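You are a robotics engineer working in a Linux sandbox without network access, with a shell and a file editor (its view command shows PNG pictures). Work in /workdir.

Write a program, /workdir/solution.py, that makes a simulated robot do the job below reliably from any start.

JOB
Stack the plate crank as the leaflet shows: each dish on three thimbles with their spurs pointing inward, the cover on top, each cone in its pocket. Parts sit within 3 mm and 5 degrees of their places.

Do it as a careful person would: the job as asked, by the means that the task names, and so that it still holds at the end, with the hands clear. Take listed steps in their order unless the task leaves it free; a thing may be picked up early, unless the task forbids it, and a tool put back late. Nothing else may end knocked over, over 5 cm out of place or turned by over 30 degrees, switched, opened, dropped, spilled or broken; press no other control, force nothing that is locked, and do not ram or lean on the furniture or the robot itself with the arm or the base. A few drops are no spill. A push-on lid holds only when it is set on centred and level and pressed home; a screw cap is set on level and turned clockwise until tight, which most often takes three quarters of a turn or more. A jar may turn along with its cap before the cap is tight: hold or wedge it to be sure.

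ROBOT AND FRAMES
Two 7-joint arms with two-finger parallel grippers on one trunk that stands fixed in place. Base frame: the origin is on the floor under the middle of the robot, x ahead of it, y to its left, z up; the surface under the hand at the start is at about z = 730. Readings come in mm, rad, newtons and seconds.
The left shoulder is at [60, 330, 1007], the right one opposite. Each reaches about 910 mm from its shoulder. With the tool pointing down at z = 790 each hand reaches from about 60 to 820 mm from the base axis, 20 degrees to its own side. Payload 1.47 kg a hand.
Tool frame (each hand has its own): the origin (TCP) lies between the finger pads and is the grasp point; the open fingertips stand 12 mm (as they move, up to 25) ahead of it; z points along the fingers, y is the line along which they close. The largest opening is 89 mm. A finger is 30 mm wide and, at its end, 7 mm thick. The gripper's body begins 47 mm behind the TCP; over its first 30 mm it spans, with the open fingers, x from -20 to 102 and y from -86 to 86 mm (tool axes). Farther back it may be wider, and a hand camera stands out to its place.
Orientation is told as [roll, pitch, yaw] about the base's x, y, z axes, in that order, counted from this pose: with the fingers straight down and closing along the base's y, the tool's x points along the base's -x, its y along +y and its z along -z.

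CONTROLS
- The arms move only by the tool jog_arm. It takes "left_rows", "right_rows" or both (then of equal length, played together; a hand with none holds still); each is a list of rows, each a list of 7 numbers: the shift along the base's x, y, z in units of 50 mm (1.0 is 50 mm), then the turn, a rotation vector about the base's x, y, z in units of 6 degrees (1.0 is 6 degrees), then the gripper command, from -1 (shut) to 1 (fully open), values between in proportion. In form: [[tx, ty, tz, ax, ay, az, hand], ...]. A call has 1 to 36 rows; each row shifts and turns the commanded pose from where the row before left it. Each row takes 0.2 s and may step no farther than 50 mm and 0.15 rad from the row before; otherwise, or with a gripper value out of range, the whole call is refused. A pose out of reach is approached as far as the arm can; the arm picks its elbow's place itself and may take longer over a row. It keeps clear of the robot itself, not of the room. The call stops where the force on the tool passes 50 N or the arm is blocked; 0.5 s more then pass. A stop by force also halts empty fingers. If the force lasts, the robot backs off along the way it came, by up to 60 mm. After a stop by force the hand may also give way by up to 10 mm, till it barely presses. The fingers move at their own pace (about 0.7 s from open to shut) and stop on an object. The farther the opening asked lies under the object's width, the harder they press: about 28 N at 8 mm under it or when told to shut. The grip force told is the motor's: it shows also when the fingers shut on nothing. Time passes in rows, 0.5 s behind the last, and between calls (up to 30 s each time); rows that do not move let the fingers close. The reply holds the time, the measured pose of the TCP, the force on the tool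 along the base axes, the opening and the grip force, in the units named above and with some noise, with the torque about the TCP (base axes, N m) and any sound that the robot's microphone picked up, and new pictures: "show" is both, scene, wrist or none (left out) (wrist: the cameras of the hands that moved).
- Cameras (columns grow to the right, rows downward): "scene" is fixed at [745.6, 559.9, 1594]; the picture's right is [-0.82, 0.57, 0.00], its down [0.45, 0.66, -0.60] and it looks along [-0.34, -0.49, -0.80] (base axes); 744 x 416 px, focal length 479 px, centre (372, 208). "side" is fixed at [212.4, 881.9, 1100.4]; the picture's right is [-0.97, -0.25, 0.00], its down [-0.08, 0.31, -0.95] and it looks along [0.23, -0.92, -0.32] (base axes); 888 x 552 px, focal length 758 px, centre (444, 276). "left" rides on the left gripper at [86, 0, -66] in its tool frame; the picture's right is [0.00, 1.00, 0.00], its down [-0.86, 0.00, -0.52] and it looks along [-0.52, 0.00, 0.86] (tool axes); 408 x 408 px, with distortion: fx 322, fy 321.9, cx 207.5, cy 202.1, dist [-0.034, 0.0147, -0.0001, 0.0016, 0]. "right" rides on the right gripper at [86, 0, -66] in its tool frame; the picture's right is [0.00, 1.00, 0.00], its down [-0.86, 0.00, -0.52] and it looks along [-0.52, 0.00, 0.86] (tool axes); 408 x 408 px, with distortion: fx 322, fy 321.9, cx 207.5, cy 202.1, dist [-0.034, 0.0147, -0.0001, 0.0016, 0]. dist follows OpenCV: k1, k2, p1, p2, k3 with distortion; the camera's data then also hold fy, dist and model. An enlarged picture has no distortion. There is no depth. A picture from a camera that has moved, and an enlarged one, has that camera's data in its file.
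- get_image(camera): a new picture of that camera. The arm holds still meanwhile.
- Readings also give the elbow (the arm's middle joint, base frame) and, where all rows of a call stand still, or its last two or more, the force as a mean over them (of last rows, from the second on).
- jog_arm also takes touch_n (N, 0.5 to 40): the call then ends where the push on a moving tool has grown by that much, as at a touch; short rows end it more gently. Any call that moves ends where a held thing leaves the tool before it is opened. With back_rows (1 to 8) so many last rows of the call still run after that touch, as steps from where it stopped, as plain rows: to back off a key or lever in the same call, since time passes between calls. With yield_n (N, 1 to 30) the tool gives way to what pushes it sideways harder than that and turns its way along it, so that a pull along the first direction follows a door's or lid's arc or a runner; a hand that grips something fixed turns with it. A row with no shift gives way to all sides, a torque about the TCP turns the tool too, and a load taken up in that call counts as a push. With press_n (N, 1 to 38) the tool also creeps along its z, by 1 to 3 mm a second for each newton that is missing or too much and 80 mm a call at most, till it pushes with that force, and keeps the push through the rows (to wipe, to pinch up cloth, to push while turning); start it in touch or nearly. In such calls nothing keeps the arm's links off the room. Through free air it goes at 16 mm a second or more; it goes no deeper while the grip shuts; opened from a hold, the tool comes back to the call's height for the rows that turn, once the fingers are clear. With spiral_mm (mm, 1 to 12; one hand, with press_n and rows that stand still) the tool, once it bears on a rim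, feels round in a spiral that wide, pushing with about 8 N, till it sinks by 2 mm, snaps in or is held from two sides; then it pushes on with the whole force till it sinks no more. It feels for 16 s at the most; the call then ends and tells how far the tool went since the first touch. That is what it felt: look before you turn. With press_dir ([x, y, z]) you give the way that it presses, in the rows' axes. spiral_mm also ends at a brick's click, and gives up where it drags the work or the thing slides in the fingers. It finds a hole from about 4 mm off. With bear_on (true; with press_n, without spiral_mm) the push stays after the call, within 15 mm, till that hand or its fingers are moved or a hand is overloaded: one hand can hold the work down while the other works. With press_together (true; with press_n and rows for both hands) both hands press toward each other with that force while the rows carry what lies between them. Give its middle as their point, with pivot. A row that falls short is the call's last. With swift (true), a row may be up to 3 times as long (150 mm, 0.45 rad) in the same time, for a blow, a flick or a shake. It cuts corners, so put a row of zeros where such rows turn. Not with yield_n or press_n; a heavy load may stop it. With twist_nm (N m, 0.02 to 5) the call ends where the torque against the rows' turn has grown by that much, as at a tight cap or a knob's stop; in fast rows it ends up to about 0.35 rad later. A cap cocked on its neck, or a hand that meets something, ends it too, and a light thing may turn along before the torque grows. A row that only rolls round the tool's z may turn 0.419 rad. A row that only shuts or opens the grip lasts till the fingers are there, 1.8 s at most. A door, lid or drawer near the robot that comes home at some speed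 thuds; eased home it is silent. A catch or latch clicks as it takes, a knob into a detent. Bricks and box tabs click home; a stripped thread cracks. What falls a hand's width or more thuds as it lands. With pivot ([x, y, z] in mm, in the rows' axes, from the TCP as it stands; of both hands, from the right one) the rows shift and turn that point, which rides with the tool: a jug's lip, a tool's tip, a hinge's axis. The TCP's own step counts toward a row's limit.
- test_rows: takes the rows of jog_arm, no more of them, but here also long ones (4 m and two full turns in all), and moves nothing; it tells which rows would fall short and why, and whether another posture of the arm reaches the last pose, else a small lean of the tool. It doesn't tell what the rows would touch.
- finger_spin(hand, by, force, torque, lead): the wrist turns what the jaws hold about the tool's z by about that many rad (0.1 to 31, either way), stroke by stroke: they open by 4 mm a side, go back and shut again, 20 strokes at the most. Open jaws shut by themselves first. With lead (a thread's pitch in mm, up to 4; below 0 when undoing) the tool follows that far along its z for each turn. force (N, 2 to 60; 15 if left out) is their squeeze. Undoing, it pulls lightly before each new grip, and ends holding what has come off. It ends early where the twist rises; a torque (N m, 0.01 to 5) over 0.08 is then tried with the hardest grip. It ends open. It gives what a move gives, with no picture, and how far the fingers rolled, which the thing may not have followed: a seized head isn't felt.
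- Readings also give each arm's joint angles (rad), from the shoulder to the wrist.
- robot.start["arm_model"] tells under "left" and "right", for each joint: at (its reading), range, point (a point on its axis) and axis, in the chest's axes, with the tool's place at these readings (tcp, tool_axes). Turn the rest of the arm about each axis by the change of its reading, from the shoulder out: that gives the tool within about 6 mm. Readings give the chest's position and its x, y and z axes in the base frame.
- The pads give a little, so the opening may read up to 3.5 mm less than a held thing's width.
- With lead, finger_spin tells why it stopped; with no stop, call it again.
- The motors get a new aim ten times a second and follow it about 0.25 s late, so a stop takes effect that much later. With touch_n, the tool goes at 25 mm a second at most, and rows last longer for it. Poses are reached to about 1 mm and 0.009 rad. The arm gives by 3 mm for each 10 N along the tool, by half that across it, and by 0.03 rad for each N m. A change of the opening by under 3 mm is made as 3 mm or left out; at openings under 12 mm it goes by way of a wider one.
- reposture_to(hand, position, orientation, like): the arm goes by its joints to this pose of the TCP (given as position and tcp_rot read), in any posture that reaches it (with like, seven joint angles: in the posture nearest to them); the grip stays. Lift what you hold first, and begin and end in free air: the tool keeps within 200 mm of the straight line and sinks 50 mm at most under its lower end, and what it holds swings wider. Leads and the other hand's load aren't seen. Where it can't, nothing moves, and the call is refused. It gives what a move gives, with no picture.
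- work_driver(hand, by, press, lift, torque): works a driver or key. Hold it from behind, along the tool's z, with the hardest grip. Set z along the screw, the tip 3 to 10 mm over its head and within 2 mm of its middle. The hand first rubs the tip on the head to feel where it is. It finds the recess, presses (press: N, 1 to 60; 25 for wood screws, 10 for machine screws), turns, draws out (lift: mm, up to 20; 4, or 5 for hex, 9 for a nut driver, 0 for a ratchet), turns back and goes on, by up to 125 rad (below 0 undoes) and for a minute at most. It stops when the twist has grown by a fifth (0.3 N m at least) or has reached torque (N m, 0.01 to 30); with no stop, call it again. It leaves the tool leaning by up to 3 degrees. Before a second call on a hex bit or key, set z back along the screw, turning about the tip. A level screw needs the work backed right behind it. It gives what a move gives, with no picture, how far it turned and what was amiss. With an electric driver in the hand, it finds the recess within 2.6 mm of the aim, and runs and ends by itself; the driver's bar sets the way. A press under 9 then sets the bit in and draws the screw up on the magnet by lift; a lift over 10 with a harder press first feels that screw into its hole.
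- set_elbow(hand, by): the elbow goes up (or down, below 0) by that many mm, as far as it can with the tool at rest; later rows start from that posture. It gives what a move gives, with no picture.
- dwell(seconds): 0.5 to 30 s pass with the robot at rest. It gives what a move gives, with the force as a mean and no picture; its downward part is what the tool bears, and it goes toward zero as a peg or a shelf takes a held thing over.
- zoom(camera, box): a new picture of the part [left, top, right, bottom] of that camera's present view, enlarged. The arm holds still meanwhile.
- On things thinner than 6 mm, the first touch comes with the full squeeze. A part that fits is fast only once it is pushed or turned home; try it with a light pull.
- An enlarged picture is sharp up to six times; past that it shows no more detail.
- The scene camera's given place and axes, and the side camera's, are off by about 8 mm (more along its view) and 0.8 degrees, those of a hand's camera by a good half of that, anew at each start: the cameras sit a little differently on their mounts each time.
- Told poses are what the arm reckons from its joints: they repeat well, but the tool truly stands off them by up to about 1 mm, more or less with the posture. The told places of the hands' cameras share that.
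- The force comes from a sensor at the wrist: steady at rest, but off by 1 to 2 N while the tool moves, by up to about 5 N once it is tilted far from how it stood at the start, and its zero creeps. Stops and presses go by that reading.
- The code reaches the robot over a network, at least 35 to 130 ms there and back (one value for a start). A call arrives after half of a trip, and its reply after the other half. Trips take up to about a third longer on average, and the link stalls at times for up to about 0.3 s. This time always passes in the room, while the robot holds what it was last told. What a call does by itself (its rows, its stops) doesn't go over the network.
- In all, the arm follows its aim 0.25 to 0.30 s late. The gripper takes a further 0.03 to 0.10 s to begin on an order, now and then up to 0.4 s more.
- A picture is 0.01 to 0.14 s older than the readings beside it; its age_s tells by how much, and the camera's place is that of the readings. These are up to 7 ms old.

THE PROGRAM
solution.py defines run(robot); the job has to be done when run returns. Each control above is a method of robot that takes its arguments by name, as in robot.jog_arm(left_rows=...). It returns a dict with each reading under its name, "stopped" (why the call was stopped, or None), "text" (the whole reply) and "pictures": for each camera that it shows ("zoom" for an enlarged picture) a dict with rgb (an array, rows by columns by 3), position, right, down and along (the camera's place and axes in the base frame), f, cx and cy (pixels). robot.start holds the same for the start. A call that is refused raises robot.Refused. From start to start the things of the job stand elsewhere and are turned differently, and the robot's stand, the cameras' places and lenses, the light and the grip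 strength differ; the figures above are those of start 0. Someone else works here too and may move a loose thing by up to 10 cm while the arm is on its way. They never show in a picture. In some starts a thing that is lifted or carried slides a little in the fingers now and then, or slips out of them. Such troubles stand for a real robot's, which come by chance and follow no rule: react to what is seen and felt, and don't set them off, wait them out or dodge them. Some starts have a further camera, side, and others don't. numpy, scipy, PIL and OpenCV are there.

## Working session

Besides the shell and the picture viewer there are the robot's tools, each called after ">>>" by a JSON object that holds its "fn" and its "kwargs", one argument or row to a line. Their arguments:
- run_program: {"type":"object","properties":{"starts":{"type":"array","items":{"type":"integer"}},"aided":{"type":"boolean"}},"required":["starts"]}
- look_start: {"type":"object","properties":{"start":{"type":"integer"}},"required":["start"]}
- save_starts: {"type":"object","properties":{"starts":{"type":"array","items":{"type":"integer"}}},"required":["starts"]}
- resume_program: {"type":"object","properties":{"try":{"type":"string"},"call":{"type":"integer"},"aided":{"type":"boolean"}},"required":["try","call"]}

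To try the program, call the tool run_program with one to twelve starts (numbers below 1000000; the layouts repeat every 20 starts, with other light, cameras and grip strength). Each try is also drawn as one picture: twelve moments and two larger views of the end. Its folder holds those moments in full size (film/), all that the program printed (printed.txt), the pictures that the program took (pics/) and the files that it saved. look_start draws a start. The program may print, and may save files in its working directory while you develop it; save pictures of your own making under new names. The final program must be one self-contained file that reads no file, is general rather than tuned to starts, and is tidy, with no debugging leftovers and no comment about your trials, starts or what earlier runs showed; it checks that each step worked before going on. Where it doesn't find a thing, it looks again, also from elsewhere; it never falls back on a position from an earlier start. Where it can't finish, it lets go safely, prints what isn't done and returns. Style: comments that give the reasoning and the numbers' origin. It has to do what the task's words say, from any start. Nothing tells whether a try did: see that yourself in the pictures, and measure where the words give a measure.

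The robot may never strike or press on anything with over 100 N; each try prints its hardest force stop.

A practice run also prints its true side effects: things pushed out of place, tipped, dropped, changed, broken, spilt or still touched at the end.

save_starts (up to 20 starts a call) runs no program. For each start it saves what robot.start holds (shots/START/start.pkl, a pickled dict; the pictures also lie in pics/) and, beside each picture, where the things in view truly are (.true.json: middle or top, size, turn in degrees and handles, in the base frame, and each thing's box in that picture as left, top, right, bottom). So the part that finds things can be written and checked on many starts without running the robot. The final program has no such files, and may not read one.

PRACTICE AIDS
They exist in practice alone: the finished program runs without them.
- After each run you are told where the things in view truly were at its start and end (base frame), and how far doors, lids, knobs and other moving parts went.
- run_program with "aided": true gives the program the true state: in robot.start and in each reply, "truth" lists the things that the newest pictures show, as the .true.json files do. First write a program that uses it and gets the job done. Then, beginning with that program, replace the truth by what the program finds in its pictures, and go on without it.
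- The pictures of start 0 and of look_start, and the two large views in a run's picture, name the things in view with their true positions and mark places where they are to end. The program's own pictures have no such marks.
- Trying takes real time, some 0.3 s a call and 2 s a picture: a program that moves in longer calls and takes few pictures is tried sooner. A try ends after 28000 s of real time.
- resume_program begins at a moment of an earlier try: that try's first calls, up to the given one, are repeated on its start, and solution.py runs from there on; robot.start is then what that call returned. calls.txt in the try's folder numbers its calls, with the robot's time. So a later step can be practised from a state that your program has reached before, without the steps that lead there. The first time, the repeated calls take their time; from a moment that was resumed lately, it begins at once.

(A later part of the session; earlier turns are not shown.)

>>> {"fn": "run_program", "kwargs": {
  "starts": [42,44,46,47,51,58],
  "aided": true
}}

```text
start 42: the program ran to its end; ended at 766 s after 448 calls; force stops 0; side effects: none; picture: runs/019_start42/film.png
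truly, at the start (base frame, mm): crank base middle [417.0, -185.0, 754.0], turned -90.0 degrees; kiln thimble middle [319.0, -329.0, 761.0], turned 140.0 degrees; kiln thimble middle [430.0, -365.0, 761.0], turned 27.0 degrees; kiln thimble middle [498.0, -370.0, 761.0], turned 96.0 degrees; glazed dish middle [285.0, 110.0, 750.0], turned 180.0 degrees; kiln thimble middle [327.0, -419.0, 761.0], turned 106.0 degrees; kiln thimble middle [405.0, -424.0, 761.0], turned 143.0 degrees; kiln thimble middle [478.0, -423.0, 761.0], turned 130.0 degrees; glazed dish middle [465.0, 5.0, 750.0], turned -90.0 degrees; kiln thimble middle [625.0, -480.0, 761.0], turned -79.0 degrees; kiln thimble middle [323.0, -556.0, 761.0], turned 140.0 degrees; kiln thimble middle [463.0, -492.0, 761.0], turned -158.0 degrees; glazed dish middle [340.0, 5.0, 750.0], turned -90.0 degrees; kiln thimble middle [588.0, -575.0, 761.0], turned -109.0 degrees; kiln thimble middle [330.0, -471.0, 761.0], turned 49.0 degrees; kiln thimble middle [452.0, -576.0, 761.0], turned 177.0 degrees
truly, at the end (base frame, mm): crank base middle [417.0, -186.0, 754.0], turned -90.0 degrees; kiln thimble middle [407.0, -229.0, 777.0], turned -29.0 degrees; kiln thimble middle [481.0, -186.0, 777.0], turned 90.0 degrees; kiln thimble middle [408.0, -143.0, 777.0], turned -150.0 degrees; glazed dish middle [432.0, -186.0, 775.0], turned 60.0 degrees; kiln thimble middle [408.0, -144.0, 807.0], turned -150.0 degrees; kiln thimble middle [408.0, -229.0, 807.0], turned -29.0 degrees; kiln thimble middle [481.0, -186.0, 807.0], turned 91.0 degrees; glazed dish middle [432.0, -186.0, 805.0], turned -106.0 degrees; kiln thimble middle [408.0, -144.0, 837.0], turned -150.0 degrees; kiln thimble middle [407.0,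 -229.0, 867.0], turned -30.0 degrees; kiln thimble middle [408.0, -229.0, 837.0], turned -30.0 degrees; glazed dish middle [432.0, -186.0, 835.0], turned -104.0 degrees; kiln thimble middle [408.0, -144.0, 867.0], turned -150.0 degrees; kiln thimble middle [481.0, -185.0, 837.0], turned 90.0 degrees; kiln thimble middle [481.0, -185.0, 867.0], turned 90.0 degrees
[93] Trying again: the thimble isn't where it was seen.
[158] The thimble stopped 2.9 mm above its seat; aiming again.
[162] The thimble stopped 1.5 mm above its seat; aiming again.
[446] The crank is stacked.

start 44: the program ran to its end; ended at 792 s after 484 calls; force stops 0; side effects: none; picture: runs/019_start44/film.png
truly, at the start (base frame, mm): crank base middle [495.0, -96.0, 754.0], turned 21.0 degrees; kiln thimble middle [426.0, -246.0, 761.0], turned 95.0 degrees; kiln thimble middle [637.0, -69.0, 761.0], turned -178.0 degrees; kiln thimble middle [585.0, -320.0, 761.0], turned -168.0 degrees; glazed dish middle [431.0, 301.0, 750.0], turned 8.0 degrees; kiln thimble middle [647.0, -296.0, 761.0], turned -119.0 degrees; kiln thimble middle [501.0, -282.0, 761.0], turned 172.0 degrees; kiln thimble middle [483.0, -339.0, 761.0], turned 157.0 degrees; glazed dish middle [565.0, 105.0, 750.0], turned -90.0 degrees; kiln thimble middle [411.0, -376.0, 761.0], turned 151.0 degrees; kiln thimble middle [507.0, -405.0, 761.0], turned 103.0 degrees; kiln thimble middle [558.0, -412.0, 761.0], turned -169.0 degrees; glazed dish middle [440.0, 105.0, 750.0], turned -90.0 degrees; kiln thimble middle [411.0, -472.0, 761.0], turned -132.0 degrees; kiln thimble middle [652.0, -350.0, 761.0], turned -140.0 degrees; kiln thimble middle [602.0, -437.0, 761.0], turned -169.0 degrees
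truly, at the end (base frame, mm): crank base middle [494.0, -98.0, 754.0], turned 21.0 degrees; kiln thimble middle [472.0, -39.0, 777.0], turned -159.0 degrees; kiln thimble middle [537.0, -93.0, 777.0], turned 82.0 degrees; kiln thimble middle [537.0, -92.0, 807.0], turned 81.0 degrees; glazed dish middle [489.0, -85.0, 775.0], turned -19.0 degrees; kiln thimble middle [458.0, -123.0, 807.0], turned -40.0 degrees; kiln thimble middle [458.0, -123.0, 777.0], turned -38.0 degrees; kiln thimble middle [472.0, -39.0, 807.0], turned -159.0 degrees; glazed dish middle [489.0, -85.0, 805.0], turned 110.0 degrees; kiln thimble middle [537.0, -93.0, 837.0], turned 82.0 degrees; kiln thimble middle [457.0, -123.0, 837.0], turned -39.0 degrees; kiln thimble middle [537.0, -92.0, 867.0], turned 81.0 degrees; glazed dish middle [489.0, -85.0, 835.0], turned -129.0 degrees; kiln thimble middle [457.0, -123.0, 867.0], turned -40.0 degrees; kiln thimble middle [473.0, -39.0, 837.0], turned -160.0 degrees; kiln thimble middle [473.0, -39.0, 867.0], turned -159.0 degrees
[371] Trying again: the orange cone has shifted too far in the fingers.
[389] Trying again: the orange cone has shifted too far in the fingers.
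[406] Trying again: the orange cone has shifted too far in the fingers.
[482] The crank is stacked.

start 46: the program ran to its end; ended at 1003 s after 894 calls; force stops 0; side effects: none; picture: runs/019_start46/film.png
truly, at the start (base frame, mm): crank base middle [417.0, -85.0, 754.0], turned -90.0 degrees; kiln thimble middle [322.0, -270.0, 761.0], turned -113.0 degrees; kiln thimble middle [410.0, -226.0, 761.0], turned -128.0 degrees; kiln thimble middle [481.0, -220.0, 761.0], turned 55.0 degrees; glazed dish middle [327.0, 261.0, 750.0], turned 134.0 degrees; kiln thimble middle [421.0, -328.0, 761.0], turned -107.0 degrees; kiln thimble middle [544.0, -178.0, 761.0], turned -154.0 degrees; kiln thimble middle [495.0, -301.0, 761.0], turned 134.0 degrees; glazed dish middle [590.0, 43.0, 750.0], turned 23.0 degrees; kiln thimble middle [288.0, -433.0, 761.0], turned 153.0 degrees; kiln thimble middle [400.0, -408.0, 761.0], turned 79.0 degrees; kiln thimble middle [308.0, -364.0, 761.0], turned 46.0 degrees; glazed dish middle [340.0, 105.0, 750.0], turned -90.0 degrees; kiln thimble middle [323.0, -491.0, 761.0], turned -164.0 degrees; kiln thimble middle [402.0, -465.0, 761.0], turned 115.0 degrees; kiln thimble middle [548.0, -460.0, 761.0], turned 58.0 degrees
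truly, at the end (base frame, mm): crank base middle [417.0, -85.0, 754.0], turned -90.0 degrees; kiln thimble middle [407.0, -128.0, 807.0], turned -30.0 degrees; kiln thimble middle [480.0, -84.0, 777.0], turned 90.0 degrees; kiln thimble middle [407.0, -42.0, 777.0], turned -151.0 degrees; glazed dish middle [431.0, -86.0, 775.0], turned 43.0 degrees; kiln thimble middle [480.0, -84.0, 807.0], turned 90.0 degrees; kiln thimble middle [406.0, -127.0, 777.0], turned -30.0 degrees; kiln thimble middle [495.0, -301.0, 761.0], turned 134.0 degrees; glazed dish middle [431.0, -85.0, 805.0], turned 25.0 degrees; kiln thimble middle [480.0, -84.0, 837.0], turned 90.0 degrees; kiln thimble middle [407.0, -128.0, 837.0], turned -30.0 degrees; kiln thimble middle [408.0, -42.0, 807.0], turned -150.0 degrees; glazed dish middle [431.0, -85.0, 835.0], turned -88.0 degrees; kiln thimble middle [323.0, -491.0, 761.0], turned -164.0 degrees; kiln thimble middle [408.0, -42.0, 837.0], turned -150.0 degrees; kiln thimble middle [548.0, -460.0, 761.0], turned 58.0 degrees
[214] Trying again: the thimble isn't where it was seen.
[227] Trying again: the thimble isn't where it was seen.
[240] Trying again: the thimble isn't where it was seen.
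[251] Trying again: the thimble isn't where it was seen.
[272] Trying again: the thimble isn't where it was seen.
[416] Trying again: the thimble isn't where it was seen.
[441] Trying again: the thimble isn't where it was seen.
[458] Trying again: the thimble isn't where it was seen.
[469] Trying again: the thimble isn't where it was seen.
[599] Trying again: the thimble isn't where it was seen.
[610] Trying again: the thimble isn't where it was seen.
[705] Trying again: the thimble isn't where it was seen.
[736] Trying again: the thimble isn't where it was seen.
[809] Trying again: the thimble isn't where it was seen.
[824] Trying again: the thimble isn't where it was seen.
[837] Trying again: the thimble isn't where it was seen.
[848] Trying again: the thimble isn't where it was seen.
[859] Trying again: the thimble isn't where it was seen.
[870] Trying again: the thimble isn't where it was seen.
[881] Trying again: the thimble isn't where it was seen.
[892] Trying again: the thimble isn't where it was seen.
[892] Stopping: the thimble didn't get into its place. Not done: thimble, thimble, thimble, white dish, cover, orange cone, yellow cone, purple cone

start 47: the program ran to its end; ended at 803 s after 784 calls; force stops 0; side effects: none; picture: runs/019_start47/film.png
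truly, at the start (base frame, mm): crank base middle [542.0, -58.0, 754.0], turned -176.0 degrees; kiln thimble middle [403.0, -33.0, 761.0], turned 156.0 degrees; kiln thimble middle [359.0, -205.0, 761.0], turned 56.0 degrees; kiln thimble middle [426.0, -235.0, 761.0], turned 15.0 degrees; glazed dish middle [390.0, 235.0, 750.0], turned -90.0 degrees; kiln thimble middle [354.0, -97.0, 761.0], turned 4.0 degrees; kiln thimble middle [515.0, -243.0, 761.0], turned 91.0 degrees; kiln thimble middle [401.0, -143.0, 761.0], turned 173.0 degrees; glazed dish middle [515.0, 105.0, 750.0], turned -90.0 degrees; kiln thimble middle [381.0, -377.0, 761.0], turned 162.0 degrees; kiln thimble middle [491.0, -492.0, 761.0], turned 162.0 degrees; kiln thimble middle [654.0, -387.0, 761.0], turned 95.0 degrees; glazed dish middle [390.0, 105.0, 750.0], turned -90.0 degrees; kiln thimble middle [404.0, -481.0, 761.0], turned 178.0 degrees; kiln thimble middle [514.0, -346.0, 761.0], turned 18.0 degrees; kiln thimble middle [559.0, -433.0, 761.0], turned -160.0 degrees
truly, at the end (base frame, mm): crank base middle [542.0, -58.0, 754.0], turned -176.0 degrees; kiln thimble middle [499.0, -52.0, 777.0], turned -117.0 degrees; kiln thimble middle [584.0, -45.0, 807.0], turned 124.0 degrees; kiln thimble middle [548.0, -121.0, 807.0], turned 4.0 degrees; glazed dish middle [543.0, -73.0, 775.0], turned -117.0 degrees; kiln thimble middle [499.0, -51.0, 807.0], turned -116.0 degrees; kiln thimble middle [584.0, -45.0, 777.0], turned 125.0 degrees; kiln thimble middle [548.0, -122.0, 777.0], turned 4.0 degrees; glazed dish middle [544.0, -73.0, 805.0], turned -145.0 degrees; kiln thimble middle [547.0, -121.0, 837.0], turned 5.0 degrees; kiln thimble middle [548.0, -121.0, 867.0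], turned 5.0 degrees; kiln thimble middle [584.0, -46.0, 837.0], turned 125.0 degrees; glazed dish middle [543.0, -73.0, 835.0], turned -57.0 degrees; kiln thimble middle [583.0, -46.0, 867.0], turned 124.0 degrees; kiln thimble middle [499.0, -52.0, 837.0], turned -116.0 degrees; kiln thimble middle [500.0, -51.0, 867.0], turned -115.0 degrees
[161] Trying again: the thimble isn't where it was seen.
[782] Stopping: the cover didn't get into its place. Not done: cover, orange cone, yellow cone, purple cone

start 51: the program ran to its end; ended at 702 s after 441 calls; force stops 0; side effects: none; picture: runs/019_start51/film.png
truly, at the start (base frame, mm): crank base middle [551.0, -88.0, 754.0], turned 16.0 degrees; kiln thimble middle [444.0, -255.0, 761.0], turned 44.0 degrees; kiln thimble middle [506.0, -250.0, 761.0], turned 133.0 degrees; kiln thimble middle [563.0, -260.0, 761.0], turned -31.0 degrees; glazed dish middle [390.0, 294.0, 750.0], turned 133.0 degrees; kiln thimble middle [400.0, -176.0, 761.0], turned 167.0 degrees; kiln thimble middle [508.0, -323.0, 761.0], turned 144.0 degrees; kiln thimble middle [582.0, -320.0, 761.0], turned 131.0 degrees; glazed dish middle [560.0, 107.0, 750.0], turned -89.0 degrees; kiln thimble middle [460.0, -394.0, 761.0], turned 52.0 degrees; kiln thimble middle [535.0, -400.0, 761.0], turned 11.0 degrees; kiln thimble middle [691.0, -468.0, 761.0], turned -101.0 degrees; glazed dish middle [435.0, 105.0, 750.0], turned -89.0 degrees; kiln thimble middle [387.0, -346.0, 761.0], turned 103.0 degrees; kiln thimble middle [585.0, -412.0, 761.0], turned 127.0 degrees; kiln thimble middle [551.0, -493.0, 761.0], turned 164.0 degrees
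truly, at the end (base frame, mm): crank base middle [550.0, -89.0, 754.0], turned 16.0 degrees; kiln thimble middle [594.0, -87.0, 807.0], turned 77.0 degrees; kiln thimble middle [511.0, -110.0, 777.0], turned -43.0 degrees; glazed dish middle [546.0, -74.0, 775.0], turned -60.0 degrees; kiln thimble middle [593.0, -87.0, 777.0], turned 76.0 degrees; kiln thimble middle [512.0, -110.0, 807.0], turned -44.0 degrees; glazed dish middle [547.0, -75.0, 805.0], turned 106.0 degrees; kiln thimble middle [513.0, -110.0, 837.0], turned -45.0 degrees; kiln thimble middle [533.0, -28.0, 837.0], turned -164.0 degrees; kiln thimble middle [512.0, -110.0, 867.0], turned -44.0 degrees; glazed dish middle [547.0, -74.0, 835.0], turned -105.0 degrees; kiln thimble middle [594.0, -87.0, 837.0], turned 75.0 degrees; kiln thimble middle [594.0, -87.0, 867.0], turned 75.0 degrees; kiln thimble middle [533.0, -28.0, 867.0], turned -163.0 degrees; glazed dish middle [547.0, -75.0, 865.0], turned -174.0 degrees; crank cover middle [542.0, -61.0, 891.0], turned 16.0 degrees
[347] Trying again: the left hand ended 1 mm from its goal (stopped in row 2 (left hand): the held thing left the tool; the commanded pose is now the measured one).
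[439] The crank is stacked.

start 58: the program ran to its end; ended at 1043 s after 627 calls; force stops 0; side effects: pressed on rail with the arm or base; picture: runs/019_start58/film.png
truly, at the start (base frame, mm): crank base middle [516.0, 15.0, 754.0], turned -90.0 degrees; kiln thimble middle [397.0, 126.0, 761.0], turned 3.0 degrees; kiln thimble middle [518.0, -206.0, 761.0], turned 133.0 degrees; kiln thimble middle [415.0, -158.0, 761.0], turned 4.0 degrees; glazed dish middle [441.0, 357.0, 750.0], turned -19.0 degrees; kiln thimble middle [648.0, -107.0, 761.0], turned -66.0 degrees; kiln thimble middle [649.0, -8.0, 761.0], turned -77.0 degrees; kiln thimble middle [633.0, -222.0, 761.0], turned 58.0 degrees; glazed dish middle [686.0, 124.0, 750.0], turned 30.0 degrees; kiln thimble middle [410.0, -316.0, 761.0], turned -78.0 degrees; kiln thimble middle [457.0, -248.0, 761.0], turned 105.0 degrees; kiln thimble middle [616.0, -332.0, 761.0], turned 64.0 degrees; glazed dish middle [440.0, 205.0, 750.0], turned -90.0 degrees; kiln thimble middle [625.0, -387.0, 761.0], turned 174.0 degrees; kiln thimble middle [502.0, -365.0, 761.0], turned 115.0 degrees; kiln thimble middle [518.0, -265.0, 761.0], turned 46.0 degrees
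truly, at the end (base frame, mm): crank base middle [517.0, 15.0, 754.0], turned -90.0 degrees; kiln thimble middle [506.0, 58.0, 777.0], turned -149.0 degrees; kiln thimble middle [580.0, 15.0, 807.0], turned 90.0 degrees; kiln thimble middle [507.0, -27.0, 807.0], turned -29.0 degrees; glazed dish middle [531.0, 16.0, 775.0], turned -35.0 degrees; kiln thimble middle [580.0, 15.0, 777.0], turned 90.0 degrees; kiln thimble middle [507.0, -27.0, 777.0], turned -30.0 degrees; kiln thimble middle [506.0, 59.0, 807.0], turned -148.0 degrees; glazed dish middle [531.0, 16.0, 805.0], turned -45.0 degrees; kiln thimble middle [507.0, 58.0, 837.0], turned -150.0 degrees; kiln thimble middle [507.0, -26.0, 837.0], turned -30.0 degrees; kiln thimble middle [507.0, -27.0, 867.0], turned -30.0 degrees; glazed dish middle [531.0, 16.0, 835.0], turned -121.0 degrees; kiln thimble middle [507.0, 59.0, 867.0], turned -150.0 degrees; kiln thimble middle [581.0, 16.0, 867.0], turned 90.0 degrees; kiln thimble middle [581.0, 16.0, 837.0], turned 90.0 degrees
[110] The thimble stopped 5.9 mm above its seat; aiming again.
[257] Trying again: the right hand ended 3 mm from its goal (stopped in row 4 (right hand): the arm was blocked (forearm on something outside); the commanded pose is now the measured one).
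[261] Trying again: the right hand ended 8 mm from its goal (stopped in row 2 (right hand): the arm was blocked (forearm on something outside); the commanded pose is now the measured one).
[429] Trying again: the yellow cone has shifted too far in the fingers.
[448] Trying again: the yellow cone has shifted too far in the fingers.
[467] Trying again: the yellow cone has shifted too far in the fingers.
[486] Trying again: the yellow cone has shifted too far in the fingers.
[505] Trying again: the yellow cone has shifted too far in the fingers.
[524] Trying again: the yellow cone has shifted too far in the fingers.
[543] Trying again: the yellow cone has shifted too far in the fingers.
[562] Trying again: the yellow cone has shifted too far in the fingers.
[581] Trying again: the yellow cone has shifted too far in the fingers.
[600] Trying again: the yellow cone has shifted too far in the fingers.
[619] Trying again: the yellow cone has shifted too far in the fingers.
[619] Stopping: the yellow cone didn't get into its place. Not done: yellow cone, purple cone
```

```bash
cd /workdir && f(){ awk -F'[][ ]' -v a=$2 -v b=$3 '$2>=a && $2<=b' runs/019_start$1/debug.txt | cut -c1-${4:-190}; }; echo == 46; f 46 0 60 | grep -v find_one; grep -h ' sight ' runs/019_start46/debug.txt | awk '{printf "%s:%s ", $4,$6}'; echo; f 46 205 242 150; echo == 47; f 47 350 440 200 | grep -v stock
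```

```text
== 46
[19 36s] STOP stopped in row 10 (right hand): the force on the tool changed by as much as was asked; the commanded pose now lies on the row's line, as far along as the tool got [([431.4, -84
[19 36s]   feel True d(0.2,0.2,7.2|0.1,0.0,0.2) [-0.1  0.1  1. ] 0.0
[32 54s]   calibrate v6 base q0.76 L6593 (430.8,-84.5,742.0) y-179.5 t0.0 d(-0.4,0.3,0.0|-0.0,-0.0,0.1)
[50 88s] STOP stopped in row 10 (left hand): the force on the tool changed by as much as was asked; the commanded pose now lies on the row's line, as far along as the tool got [([431.1, -85.
[50 88s]   feel True d(0.3,-0.7,7.7|-0.1,0.0,-0.2) [0.1 0.  0. ] 0.0
v19:q0.74 v22:q0.78 v25:q0.79 v38:dish v41:q0.76 v44:q0.75 v47:q0.22 v51:q0.21 v55:q0.23 v59:q0.24 v63:q0.19 v67:q0.73 v70:dish v73:q0.80 v76:q0.74 v79:q0.26 v83:q0.19 v87:q0.18 v91:q0.19 v95:q0.77 v98:dish v101:q0.23 v105:q0.22 v109:q0.24 v113:q0.19 v117:q0.20 v121:q0.20 v125:q0.27 v129:q0.19 v133:q0.19 v137:q0.20 v141:q0.18 v145:q0.21 
[207 353s]   sight v47 thimble q0.22 (225.9,155.5,741.0) y-179.2 t90.0 d(-9.1,37.6,-0.1|170.7,11.9,49.6) n5
[214 361s] stock 2s green dish [589.  44. 741.], white dish [456. 330. 742.], cover [568. 187. 742.], yellow cone [ 613. -386.  742.], purple cone [ 6
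[214 361s] !! Trying again: the thimble isn't where it was seen.
[217 369s] plan thimble (194.3,-26.9,741.1) y0.6 t90.0 left cost 8.8 to (475.8,65.9,742.0) y0.0 t0.0 L28/62 w22 az-74 lean62 at[-6. 20. 33.] tw -18/-4
[220 376s]   sight v51 thimble q0.21 (186.6,-68.7,741.0) y180.0 t90.0 d(-7.8,-41.8,-0.0|-0.0,0.0,179.3) n5
[227 384s] stock 1s green dish [589.  44. 741.], white dish [456. 330. 742.], cover [568. 187. 742.], yellow cone [ 613. -386.  742.], purple cone [ 6
[227 384s] !! Trying again: the thimble isn't where it was seen.
[228 384s] short row 6, 7, 8 (row 6: the arm would meet the other arm; short by 85.0 mm and 0.0 rad; another posture of the arm reaches the last pose)
[229 384s] short row 6, 7 (row 6: the arm would meet the other arm; short by 85.0 mm and 0.0 rad; no clear posture reaches the last pose from here; it
[230 384s] plan thimble (279.4,-201.8,741.0) y-84.4 t89.6 left cost 9.9 to (401.5,-259.3,742.0) y60.0 t0.0 L28/62 w22 az-74 lean62 at[-6. 20. 33.] tw 
[233 395s]   sight v55 thimble q0.23 (239.8,-209.9,741.0) y102.9 t90.0 d(-39.6,-8.0,-0.0|0.0,-0.0,-172.8) n5
[240 405s] stock 1s green dish [589.  44. 741.], white dish [456. 330. 742.], cover [568. 187. 742.], yellow cone [ 613. -386.  742.], purple cone [ 6
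[240 405s] !! Trying again: the thimble isn't where it was seen.
[241 405s] plan thimble (233.2,-46.1,730.1) y-77.3 t0.0 left cost 0.1 to (401.4,-34.5,788.0) y-59.5 t0.0 L0/0 w22 az60 lean0 at[ 0.  0. 37.] tw 48/47 
== 47
[350 556s]   measure_stack v70 base q0.68 L1912 (544.0,-73.4,742.8) y93.9 t0.1 d(0.6,-0.5,0.8|0.1,0.0,-0.6)
[350 556s]   check v70 white dish q0.80 (544.1,-73.2,856.9) y93.9 t0.4 d(0.1,0.4,-0.9|0.3,0.1,-0.0) n1
[351 556s] short row 11, 12, 13, 14 (row 11: joint 1 at its end (1 is at the shoulder); short by 19.0 mm and 0.157 rad; another posture of the arm reaches the last pose)
[353 556s] short row 9, 10, 11, 12 (row 9: joint 1 at its end (1 is at the shoulder); short by 19.0 mm and 0.052 rad; another posture of the arm reaches the last pose)
[355 556s] short row 11, 12, 13, 14 (row 11: joint 1 at its end (1 is at the shoulder); short by 19.0 mm and 0.157 rad; another posture of the arm reaches the last pose)
[357 556s] short row 9, 10, 11, 12 (row 9: joint 1 at its end (1 is at the shoulder); short by 19.0 mm and 0.052 rad; another posture of the arm reaches the last pose)
[359 556s] short row 10, 11, 12, 13 (row 10: joint 1 at its end (1 is at the shoulder); short by 18.0 mm and 0.052 rad; another posture of the arm reaches the last pose)
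[361 556s] short row 8, 9, 10, 11 (row 8: joint 1 at its end (1 is at the shoulder); short by 18.0 mm and 0.052 rad; another posture of the arm reaches the last pose)
[363 556s] short row 9, 10, 11, 12 (row 9: joint 1 at its end (1 is at the shoulder); short by 19.0 mm and 0.07 rad; another posture of the arm reaches the last pose)
[365 556s] short row 9, 10, 11, 12 (row 9: joint 1 at its end (1 is at the shoulder); short by 18.0 mm and 0.052 rad; another posture of the arm reaches the last pose)
[367 556s] short row 9, 10, 11, 12 (row 9: joint 1 at its end (1 is at the shoulder); short by 19.0 mm and 0.052 rad; another posture of the arm reaches the last pose)
[369 556s] short row 8, 9, 10, 11 (row 8: joint 1 at its end (1 is at the shoulder); short by 18.0 mm and 0.052 rad; another posture of the arm reaches the last pose)
[371 556s] short row 9, 10, 11, 12 (row 9: joint 1 at its end (1 is at the shoulder); short by 19.0 mm and 0.052 rad; another posture of the arm reaches the last pose)
[373 556s] short row 9, 10, 11, 12 (row 9: joint 1 at its end (1 is at the shoulder); short by 19.0 mm and 0.052 rad; another posture of the arm reaches the last pose)
[374 556s] plan cover (668.5,243.2,741.7) y29.1 t0.2 NONE 0.4s
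[375 556s] plan cover (668.5,243.2,741.7) y29.1 t0.2 left cost 0.2 to (575.9,189.8,742.0) y0.0 t0.0 L0/0 w24 az30 lean0 at[ 0.  0. 36.] tw 67/45 0.2s
[378 565s]   sight v71 cover q0.70 (668.7,243.2,742.1) y29.1 t0.4 d(0.1,0.0,0.4|-0.4,0.5,0.0) n1
[380 570s]   feel False d(-0.2,-0.1,0.3|0.2,0.2,-0.0) [-0.1 -0.1  0.1] 40.0
[381 571s]   fingers 0 25.6 [-0.3 -0.3  0.3]
[385 578s] STOP stopped in row 13 (left hand): the force on the tool changed by as much as was asked; the commanded pose now lies on the row's line, as far along as the tool got [([575.2, 189.8, 777.2
[385 578s]   feel True d(0.0,0.2,5.9|-0.1,0.1,0.0) [-0.3 -0.3  0.6] 25.6
[386 579s]   fingers 34 34.8 [ 0.  -0.3  0.4]
[388 580s] short row 7, 8, 9, 10 (row 7: joint 1 at its end (1 is at the shoulder); short by 15.0 mm and 0.017 rad; another posture of the arm reaches the last pose)
[390 580s] short row 10, 11, 12, 13 (row 10: joint 1 at its end (1 is at the shoulder); short by 15.0 mm and 0.122 rad; another posture of the arm reaches the last pose)
[392 580s] short row 7, 8, 9, 10 (row 7: joint 1 at its end (1 is at the shoulder); short by 15.0 mm and 0.017 rad; another posture of the arm reaches the last pose)
[394 580s] short row 7, 8, 9, 10 (row 7: joint 1 at its end (1 is at the shoulder); short by 15.0 mm and 0.017 rad; another posture of the arm reaches the last pose)
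[396 580s] short row 7, 8, 9, 10 (row 7: joint 1 at its end (1 is at the shoulder); short by 15.0 mm and 0.017 rad; another posture of the arm reaches the last pose)
[398 580s] short row 10, 11, 12, 13 (row 10: joint 1 at its end (1 is at the shoulder); short by 15.0 mm and 0.122 rad; another posture of the arm reaches the last pose)
[400 580s] short row 7, 8, 9, 10 (row 7: joint 1 at its end (1 is at the shoulder); short by 15.0 mm and 0.017 rad; another posture of the arm reaches the last pose)
[402 580s] short row 10, 11, 12, 13 (row 10: joint 1 at its end (1 is at the shoulder); short by 15.0 mm and 0.122 rad; another posture of the arm reaches the last pose)
[404 580s] short row 7, 8, 9, 10 (row 7: joint 1 at its end (1 is at the shoulder); short by 15.0 mm and 0.017 rad; another posture of the arm reaches the last pose)
[406 580s] short row 11, 12, 13, 14 (row 11: joint 1 at its end (1 is at the shoulder); short by 15.0 mm and 0.087 rad; another posture of the arm reaches the last pose)
[408 580s] short row 11, 12, 13, 14 (row 11: joint 1 at its end (1 is at the shoulder); short by 15.0 mm and 0.087 rad; another posture of the arm reaches the last pose)
[410 580s] short row 9, 10, 11, 12 (row 9: joint 1 at its end (1 is at the shoulder); short by 15.0 mm and 0.017 rad; another posture of the arm reaches the last pose)
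[411 580s] plan cover (575.9,189.8,742.0) y0.0 t0.0 NONE 0.4s
[412 580s] plan cover (575.9,189.8,742.0) y0.0 t0.0 left cost 0.2 to (550.9,189.7,742.0) y0.0 t0.0 L0/0 w24 az0 lean0 at[ 0.  0. 36.] tw 15/16 0.2s
[414 586s]   sight v72 cover q0.70 (575.6,189.1,742.3) y0.0 t0.1 d(-0.4,-0.7,0.3|0.0,0.1,0.0) n1
[416 591s]   feel False d(0.1,-0.2,0.2|0.1,-0.1,0.2) [-0.2 -0.3  0.4] 40.8
[417 592s]   fingers 0 26.0 [-0.2  0.   0.4]
[420 598s] STOP stopped in row 14 (left hand): the force on the tool changed by as much as was asked; the commanded pose now lies on the row's line, as far along as the tool got [([550.6, 189.8, 777.2
[420 598s]   feel True d(0.1,-0.0,6.2|0.0,0.1,0.0) [-0.5 -0.4  0.6] 26.0
[421 599s]   fingers 34 34.8 [-0.3 -0.3  0.4]
[423 600s] short row 7, 8, 9, 10 (row 7: joint 1 at its end (1 is at the shoulder); short by 13.0 mm and 0.017 rad; another posture of the arm reaches the last pose)
[425 600s] short row 10, 11, 12, 13 (row 10: joint 1 at its end (1 is at the shoulder); short by 14.0 mm and 0.122 rad; another posture of the arm reaches the last pose)
[427 600s] short row 7, 8, 9, 10 (row 7: joint 1 at its end (1 is at the shoulder); short by 13.0 mm and 0.017 rad; another posture of the arm reaches the last pose)
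[429 600s] short row 7, 8, 9, 10 (row 7: joint 1 at its end (1 is at the shoulder); short by 13.0 mm and 0.017 rad; another posture of the arm reaches the last pose)
[431 600s] short row 7, 8, 9, 10 (row 7: joint 1 at its end (1 is at the shoulder); short by 13.0 mm and 0.017 rad; another posture of the arm reaches the last pose)
[433 600s] short row 10, 11, 12, 13 (row 10: joint 1 at its end (1 is at the shoulder); short by 14.0 mm and 0.122 rad; another posture of the arm reaches the last pose)
[435 600s] short row 7, 8, 9, 10 (row 7: joint 1 at its end (1 is at the shoulder); short by 13.0 mm and 0.017 rad; another posture of the arm reaches the last pose)
[437 600s] short row 11, 12, 13, 14 (row 11: joint 1 at its end (1 is at the shoulder); short by 14.0 mm and 0.122 rad; another posture of the arm reaches the last pose)
[439 600s] short row 8, 9, 10, 11 (row 8: joint 1 at its end (1 is at the shoulder); short by 13.0 mm and 0.017 rad; another posture of the arm reaches the last pose)
```

```bash
cd /workdir && f(){ awk -F'[][ ]' -v a=$2 -v b=$3 '$2>=a && $2<=b' runs/019_start$1/debug.txt | cut -c1-${4:-190}; }; echo == 58; f 58 245 275; f 58 415 450; echo == 51; f 51 335 362
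```

```text
== 58
[248 385s]   measure_held v48 thimble q0.54 (588.5,15.9,863.2) y-179.6 t0.4 d(-0.1,0.1,-0.4|-0.0,0.2,-0.7) n1
[248 385s]   measure_held v48 thimble q0.54 (588.5,16.0,863.4) y-179.6 t0.3 d(0.0,0.1,-0.5|-0.1,0.1,-0.7) n27
[248 385s]   measure_stack v48 base q0.72 L598 (532.1,16.1,741.4) y179.3 t0.0 d(1.5,-0.1,-0.6|-0.0,0.0,-0.4)
[250 389s] STOP stopped in row 12 (right hand): the force on the tool changed by as much as was asked; the commanded pose now lies on the row's line, as far along as the tool got [([590.2, 1
[250 389s]   feel True d(0.1,0.4,3.7|-0.2,-0.1,0.0) [-0.1  0.3  1.2] 21.7
[251 390s]   fingers 32 32.9 [0.  0.5 0.6]
[253 391s]   measure_stack v49 base q0.75 L351 (531.7,15.9,741.7) y179.3 t0.0 d(1.1,-0.3,-0.3|-0.0,0.0,-0.3)
[253 391s]   check v49 thimble q0.70 (590.0,15.5,818.2) y179.4 t0.4 d(0.2,0.2,0.5|0.3,0.2,0.0) n1
[254 391s] plan thimble (401.5,-318.4,741.9) y10.9 t0.1 right cost 0.1 to (501.9,66.6,818.0) y-60.3 t0.0 L0/0 w22 az60 lean0 at[ 0.  0. 37.] tw 69/-42 0.1s
[257 398s] STOP stopped in row 4 (right hand): the arm was blocked (forearm on something outside); the commanded pose is now the measured one [([401.9, -317.9, 826.5], 36.9)]
[257 398s] !! Trying again: the right hand ended 3 mm from its goal (stopped in row 4 (right hand): the arm was blocked (forearm on something outside); the commanded pose is now the measured
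[258 398s] plan thimble (401.5,-318.4,741.9) y10.9 t0.1 right cost 0.1 to (501.9,66.6,818.0) y-60.3 t0.0 L0/0 w22 az60 lean0 at[ 0.  0. 37.] tw 69/-42 0.1s
[260 399s]   sight v50 thimble q0.75 (401.9,-318.6,742.2) y11.2 t0.0 d(0.4,-0.2,0.2|-0.0,0.0,0.4) n18
[261 404s] STOP stopped in row 2 (right hand): the arm was blocked (forearm on something outside); the commanded pose is now the measured one [([405.2, -316.6, 823.6], 36.9)]
[261 404s] !! Trying again: the right hand ended 8 mm from its goal (stopped in row 2 (right hand): the arm was blocked (forearm on something outside); the commanded pose is now the measured
[262 404s] plan thimble (401.9,-318.6,742.2) y11.2 t0.0 right cost 0.4 to (501.9,66.6,818.0) y-60.3 t0.0 L0/0 w22 az30 lean0 at[ 0.  0. 37.] tw 39/-72 0.1s
[266 408s]   sight v51 thimble q0.68 (402.0,-318.4,742.0) y11.3 t0.0 d(0.1,0.2,-0.0|-0.0,-0.0,0.1) n18
[268 413s]   feel False d(0.3,0.2,0.5|0.1,-0.1,-0.0) [ 0.2 -0.1  0.8] 36.9
[269 414s]   fingers 0 21.7 [ 0.  -0.1  1. ]
[274 421s]   measure_held v52 thimble q0.62 (501.6,66.3,862.4) y-60.4 t0.1 d(-0.3,0.3,0.1|-0.0,-0.0,-0.1) n1
[274 421s]   measure_held v52 thimble q0.62 (501.5,66.3,862.3) y-60.4 t0.1 d(-0.3,0.3,0.1|-0.0,-0.0,-0.1) n27
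[274 421s]   measure_stack v52 base q0.74 L963 (530.8,15.3,742.8) y179.8 t0.0 d(0.2,-0.9,0.8|-0.0,0.0,0.1)
[415 670s]   fingers 31 31.6 [ 0.4 -0.2  0.6]
[417 671s] plan yellow cone (625.1,-134.1,742.0) y-60.0 t0.0 right cost 8.4 to (445.6,16.6,758.0) y179.7 t0.0 L22/22 w21 az-17 lean-22 at[ 9. -0. 36.] tw -96/120 2.0s
[421 681s]   sight v76 yellow cone q0.87 (625.1,-131.4,742.4) y-60.4 t0.0 d(0.1,2.7,0.4|0.0,0.0,-0.4) n18
[423 686s]   feel False d(-0.6,0.1,0.4|-0.2,0.2,-0.2) [-0.4 -0.6  0.9] 31.6
[424 686s]   fingers 0 20.8 [-0.3 -0.6  0.9]
[429 698s]   measure_held v77 yellow cone q0.67 (444.2,18.3,803.1) y179.6 t1.3 d(0.6,0.3,-1.1|-0.2,1.2,0.2) n1
[429 698s]   measure_held v77 yellow cone q0.71 (441.9,19.0,804.5) y179.8 t1.2 d(2.4,0.2,-3.2|-0.2,1.2,-0.1) n27
[429 698s]   measure_stack v77 base q0.60 L2084 (532.2,14.9,742.4) y179.7 t0.0 d(1.6,-1.2,0.4|-0.0,0.0,-0.0)
[429 698s] !! Trying again: the yellow cone has shifted too far in the fingers.
[433 709s] STOP stopped in row 13 (right hand): the force on the tool changed by as much as was asked; the commanded pose now lies on the row's line, as far along as the tool got [([504.9, -
[433 709s]   feel True d(0.3,0.9,6.4|0.1,0.1,-0.0) [-1.  -0.1  1. ] 20.8
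[434 710s]   fingers 31 31.9 [-1.1 -0.2  0.8]
[436 711s] plan yellow cone (500.1,-159.2,742.0) y60.0 t0.0 right cost 8.3 to (445.6,16.6,758.0) y179.7 t0.0 L22/22 w21 az-17 lean-22 at[ 9. -0. 36.] tw 21/120 2.5s
[440 717s]   sight v78 yellow cone q0.88 (499.8,-158.6,741.8) y59.2 t0.0 d(-0.2,0.6,-0.2|-0.0,0.0,-0.8) n18
[442 721s]   feel False d(0.4,-0.5,0.9|0.1,0.3,-0.2) [-0.6 -0.3  0.9] 31.9
[443 722s]   fingers 0 20.8 [-0.7 -0.2  1. ]
[448 730s]   measure_held v79 yellow cone q0.67 (445.0,17.0,803.3) y179.5 t1.0 d(0.3,0.4,-1.3|-0.2,1.1,0.2) n1
[448 730s]   measure_held v79 yellow cone q0.65 (443.9,17.3,803.5) y179.3 t3.8 d(1.4,0.4,-1.9|-0.1,3.9,0.5) n27
[448 730s]   measure_stack v79 base q0.58 L2130 (532.1,14.9,742.3) y179.6 t0.0 d(1.5,-1.3,0.3|-0.0,-0.0,-0.1)
[448 730s] !! Trying again: the yellow cone has shifted too far in the fingers.
== 51
[336 522s]   feel False d(0.5,-0.7,0.4|-0.1,0.1,-0.0) [ 0.2  0.1 -1.2] 7.2
[337 523s]   fingers 18 18.4 [ 0.3  0.1 -0.3]
[339 524s]   measure_stack v67 base q0.61 L1569 (546.8,-74.2,742.2) y-74.0 t0.1 d(0.4,-0.2,0.2|0.0,0.1,-0.2)
[339 524s]   check v67 white dish q0.89 (547.2,-74.9,856.8) y166.0 t0.3 d(0.2,-0.7,-0.4|0.2,-0.3,-0.0) n1
[340 524s] plan cover (661.3,188.8,742.4) y1.3 t0.2 left cost 0.3 to (546.5,-74.1,878.0) y-73.9 t0.0 L0/0 w24 az-30 lean0 at[ 0.  0. 36.] tw -16/-64 0.1s
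[343 529s]   sight v68 cover q0.75 (661.1,188.7,742.3) y1.2 t0.0 d(-0.2,-0.1,0.3|0.0,0.0,-0.1) n1
[345 533s]   feel False d(0.2,-0.1,0.4|-0.1,-0.1,0.1) [ 0.3  0.2 -0.2] 40.4
[346 534s]   fingers 0 25.6 [ 0.   0.4 -0.2]
[347 535s] STOP stopped in row 2 (left hand): the held thing left the tool; the commanded pose is now the measured one [([661.5, 189.6, 802.6], 0.0)]
[347 535s] !! Trying again: the left hand ended 1 mm from its goal (stopped in row 2 (left hand): the held thing left the tool; the commanded pose is now the measured one).
[354 542s] stock 1s orange cone [ 631. -472.  742.], yellow cone [ 711. -394.  742.], purple cone [ 704. -266.  742.], cover [662. 188. 742.]
[355 542s] plan cover (661.8,188.0,742.1) y4.3 t0.1 left cost 0.3 to (546.5,-74.1,878.0) y-73.9 t0.0 L0/0 w24 az-30 lean0 at[ 0.  0. 36.] tw -12/-64 0.1s
[358 546s]   sight v72 cover q0.75 (661.5,188.0,742.3) y4.5 t0.1 d(-0.3,0.1,0.3|0.1,0.1,0.2) n1
[360 551s]   feel False d(-0.4,-0.9,0.6|-0.0,-0.2,-0.0) [ 0.1  0.3 -0.3] 40.8
[361 552s]   fingers 0 25.6 [ 0.2  0.4 -0.2]
```

```bash
cd /workdir && grep -m3 stock runs/019_start46/debug.txt | cut -c1-900; grep -E "find_one" runs/019_start46/debug.txt | cut -c1-150; ls runs/019_start58 runs/019_start58/film; sed -n '255,262p' runs/019_start58/calls.txt | cut -c1-200
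```

```text
[63 105s] stock 14s pink dish [339. 106. 739.], green dish [589.  43. 741.], white dish [456. 329. 742.], cover [568. 185. 741.], yellow cone [ 614. -386.  742.], purple cone [ 632. -144.  730.], orange cone [ 526. -380.  743.], thimble [ 293. -426.  742.], thimble [ 404. -222.  742.], thimble [ 489. -225.  743.], thimble [ 321. -482.  742.], thimble [ 315. -268.  741.], thimble [ 556. -464.  743.], thimble [ 315. -371.  742.], thimble [ 411. -462.  742.], thimble [ 502. -295.  743.], thimble [ 541. -169.  743.], thimble [ 410. -411.  742.], thimble [ 413. -326.  742.]
[141 235s] stock 26s pink dish [340. 106. 740.], blue dish [327. 263. 741.], green dish [589.  44. 741.], white dish [456. 330. 742.], cover [568. 187. 742.], yellow cone [ 613. -386.  742.], purple cone [ 632. -144.  730.], orange cone [ 526. -380.  742.], thimble [ 292. -426.  742.], thimble [ 315. -370.  741.], thimble [ 321. -482.  742.], thimble [ 411. -462.  742.], thimble [ 314. -267.  741.], thimble [ 555. -464.  743.], thimble [ 410. -411.  742.], thimble [ 412. -325.  742.], thimble [235. 118. 741.] t90
[214 361s] stock 2s green dish [589.  44. 741.], white dish [456. 330. 742.], cover [568. 187. 742.], yellow cone [ 613. -386.  742.], purple cone [ 632. -144.  730.], orange cone [ 526. -380.  742.], thimble [ 292. -426.  742.], thimble [ 315. -370.  741.], thimble [ 321. -482.  742.], thimble [ 411. -462.  742.], thimble [ 555. -464.  743.], thimble [ 410. -411.  742.], pink dish [340. 105. 742.], thimble [194. -27. 741.] t90
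[15 25s]   find_one v0 base q0.47 L3803 (430.1,-85.7,742.0) y-179.9 t0.0 d(0.1,-1.7,0.0|-0.0,0.0,0.1)
[15 25s]   find_one v0 base q0.56 L3673 (431.2,-84.8,754.0) y-179.6 t0.0 d(1.2,-0.8,-0.0|0.0,-0.0,0.4)
[63 105s]   find_one v0 board q0.66 L4830 (451.1,-84.2,730.0) y0.1 t0.0 d(1.1,-0.2,0.0|-0.0,0.0,0.1)
[63 105s]   find_one v0 board q0.50 L4790 (451.1,-10.7,730.0) y0.1 t0.0 d(1.1,1.3,0.0|0.0,0.0,-0.6)
[63 105s]   find_one v10 leaflet q0.63 L1400 (682.8,-101.3,730.0) y2.7 t0.0 d(2.8,4.7,0.0|-0.0,-0.0,-0.3)
[63 105s]   find_one v10 leaflet q0.57 L1473 (623.3,-213.4,730.0) y0.4 t0.0 d(-4.7,-7.4,0.0|0.0,0.0,-1.1)
[63 105s]   find_one v10 leaflet q0.49 L1533 (623.1,-166.1,730.0) y0.4 t0.0 d(-4.9,-8.1,0.0|-0.0,-0.0,0.4)
runs/019_start58:
calls.txt
debug.pkl
debug.txt
film
film.png
pics
printed.txt
solution.py

runs/019_start58/film:
00_0s.png
01_37s.png
02_80s.png
03_117s.png
04_167s.png
05_237s.png
06_335s.png
07_465s.png
08_648s.png
09_762s.png
10_893s.png
11_1043s.png
255 392.6 s jog_arm
256 395.2 s jog_arm
257 397.8 s jog_arm
258 397.9 s test_rows
259 398.7 s jog_arm
260 398.8 s zoom
261 404.3 s jog_arm
262 404.5 s test_rows
```

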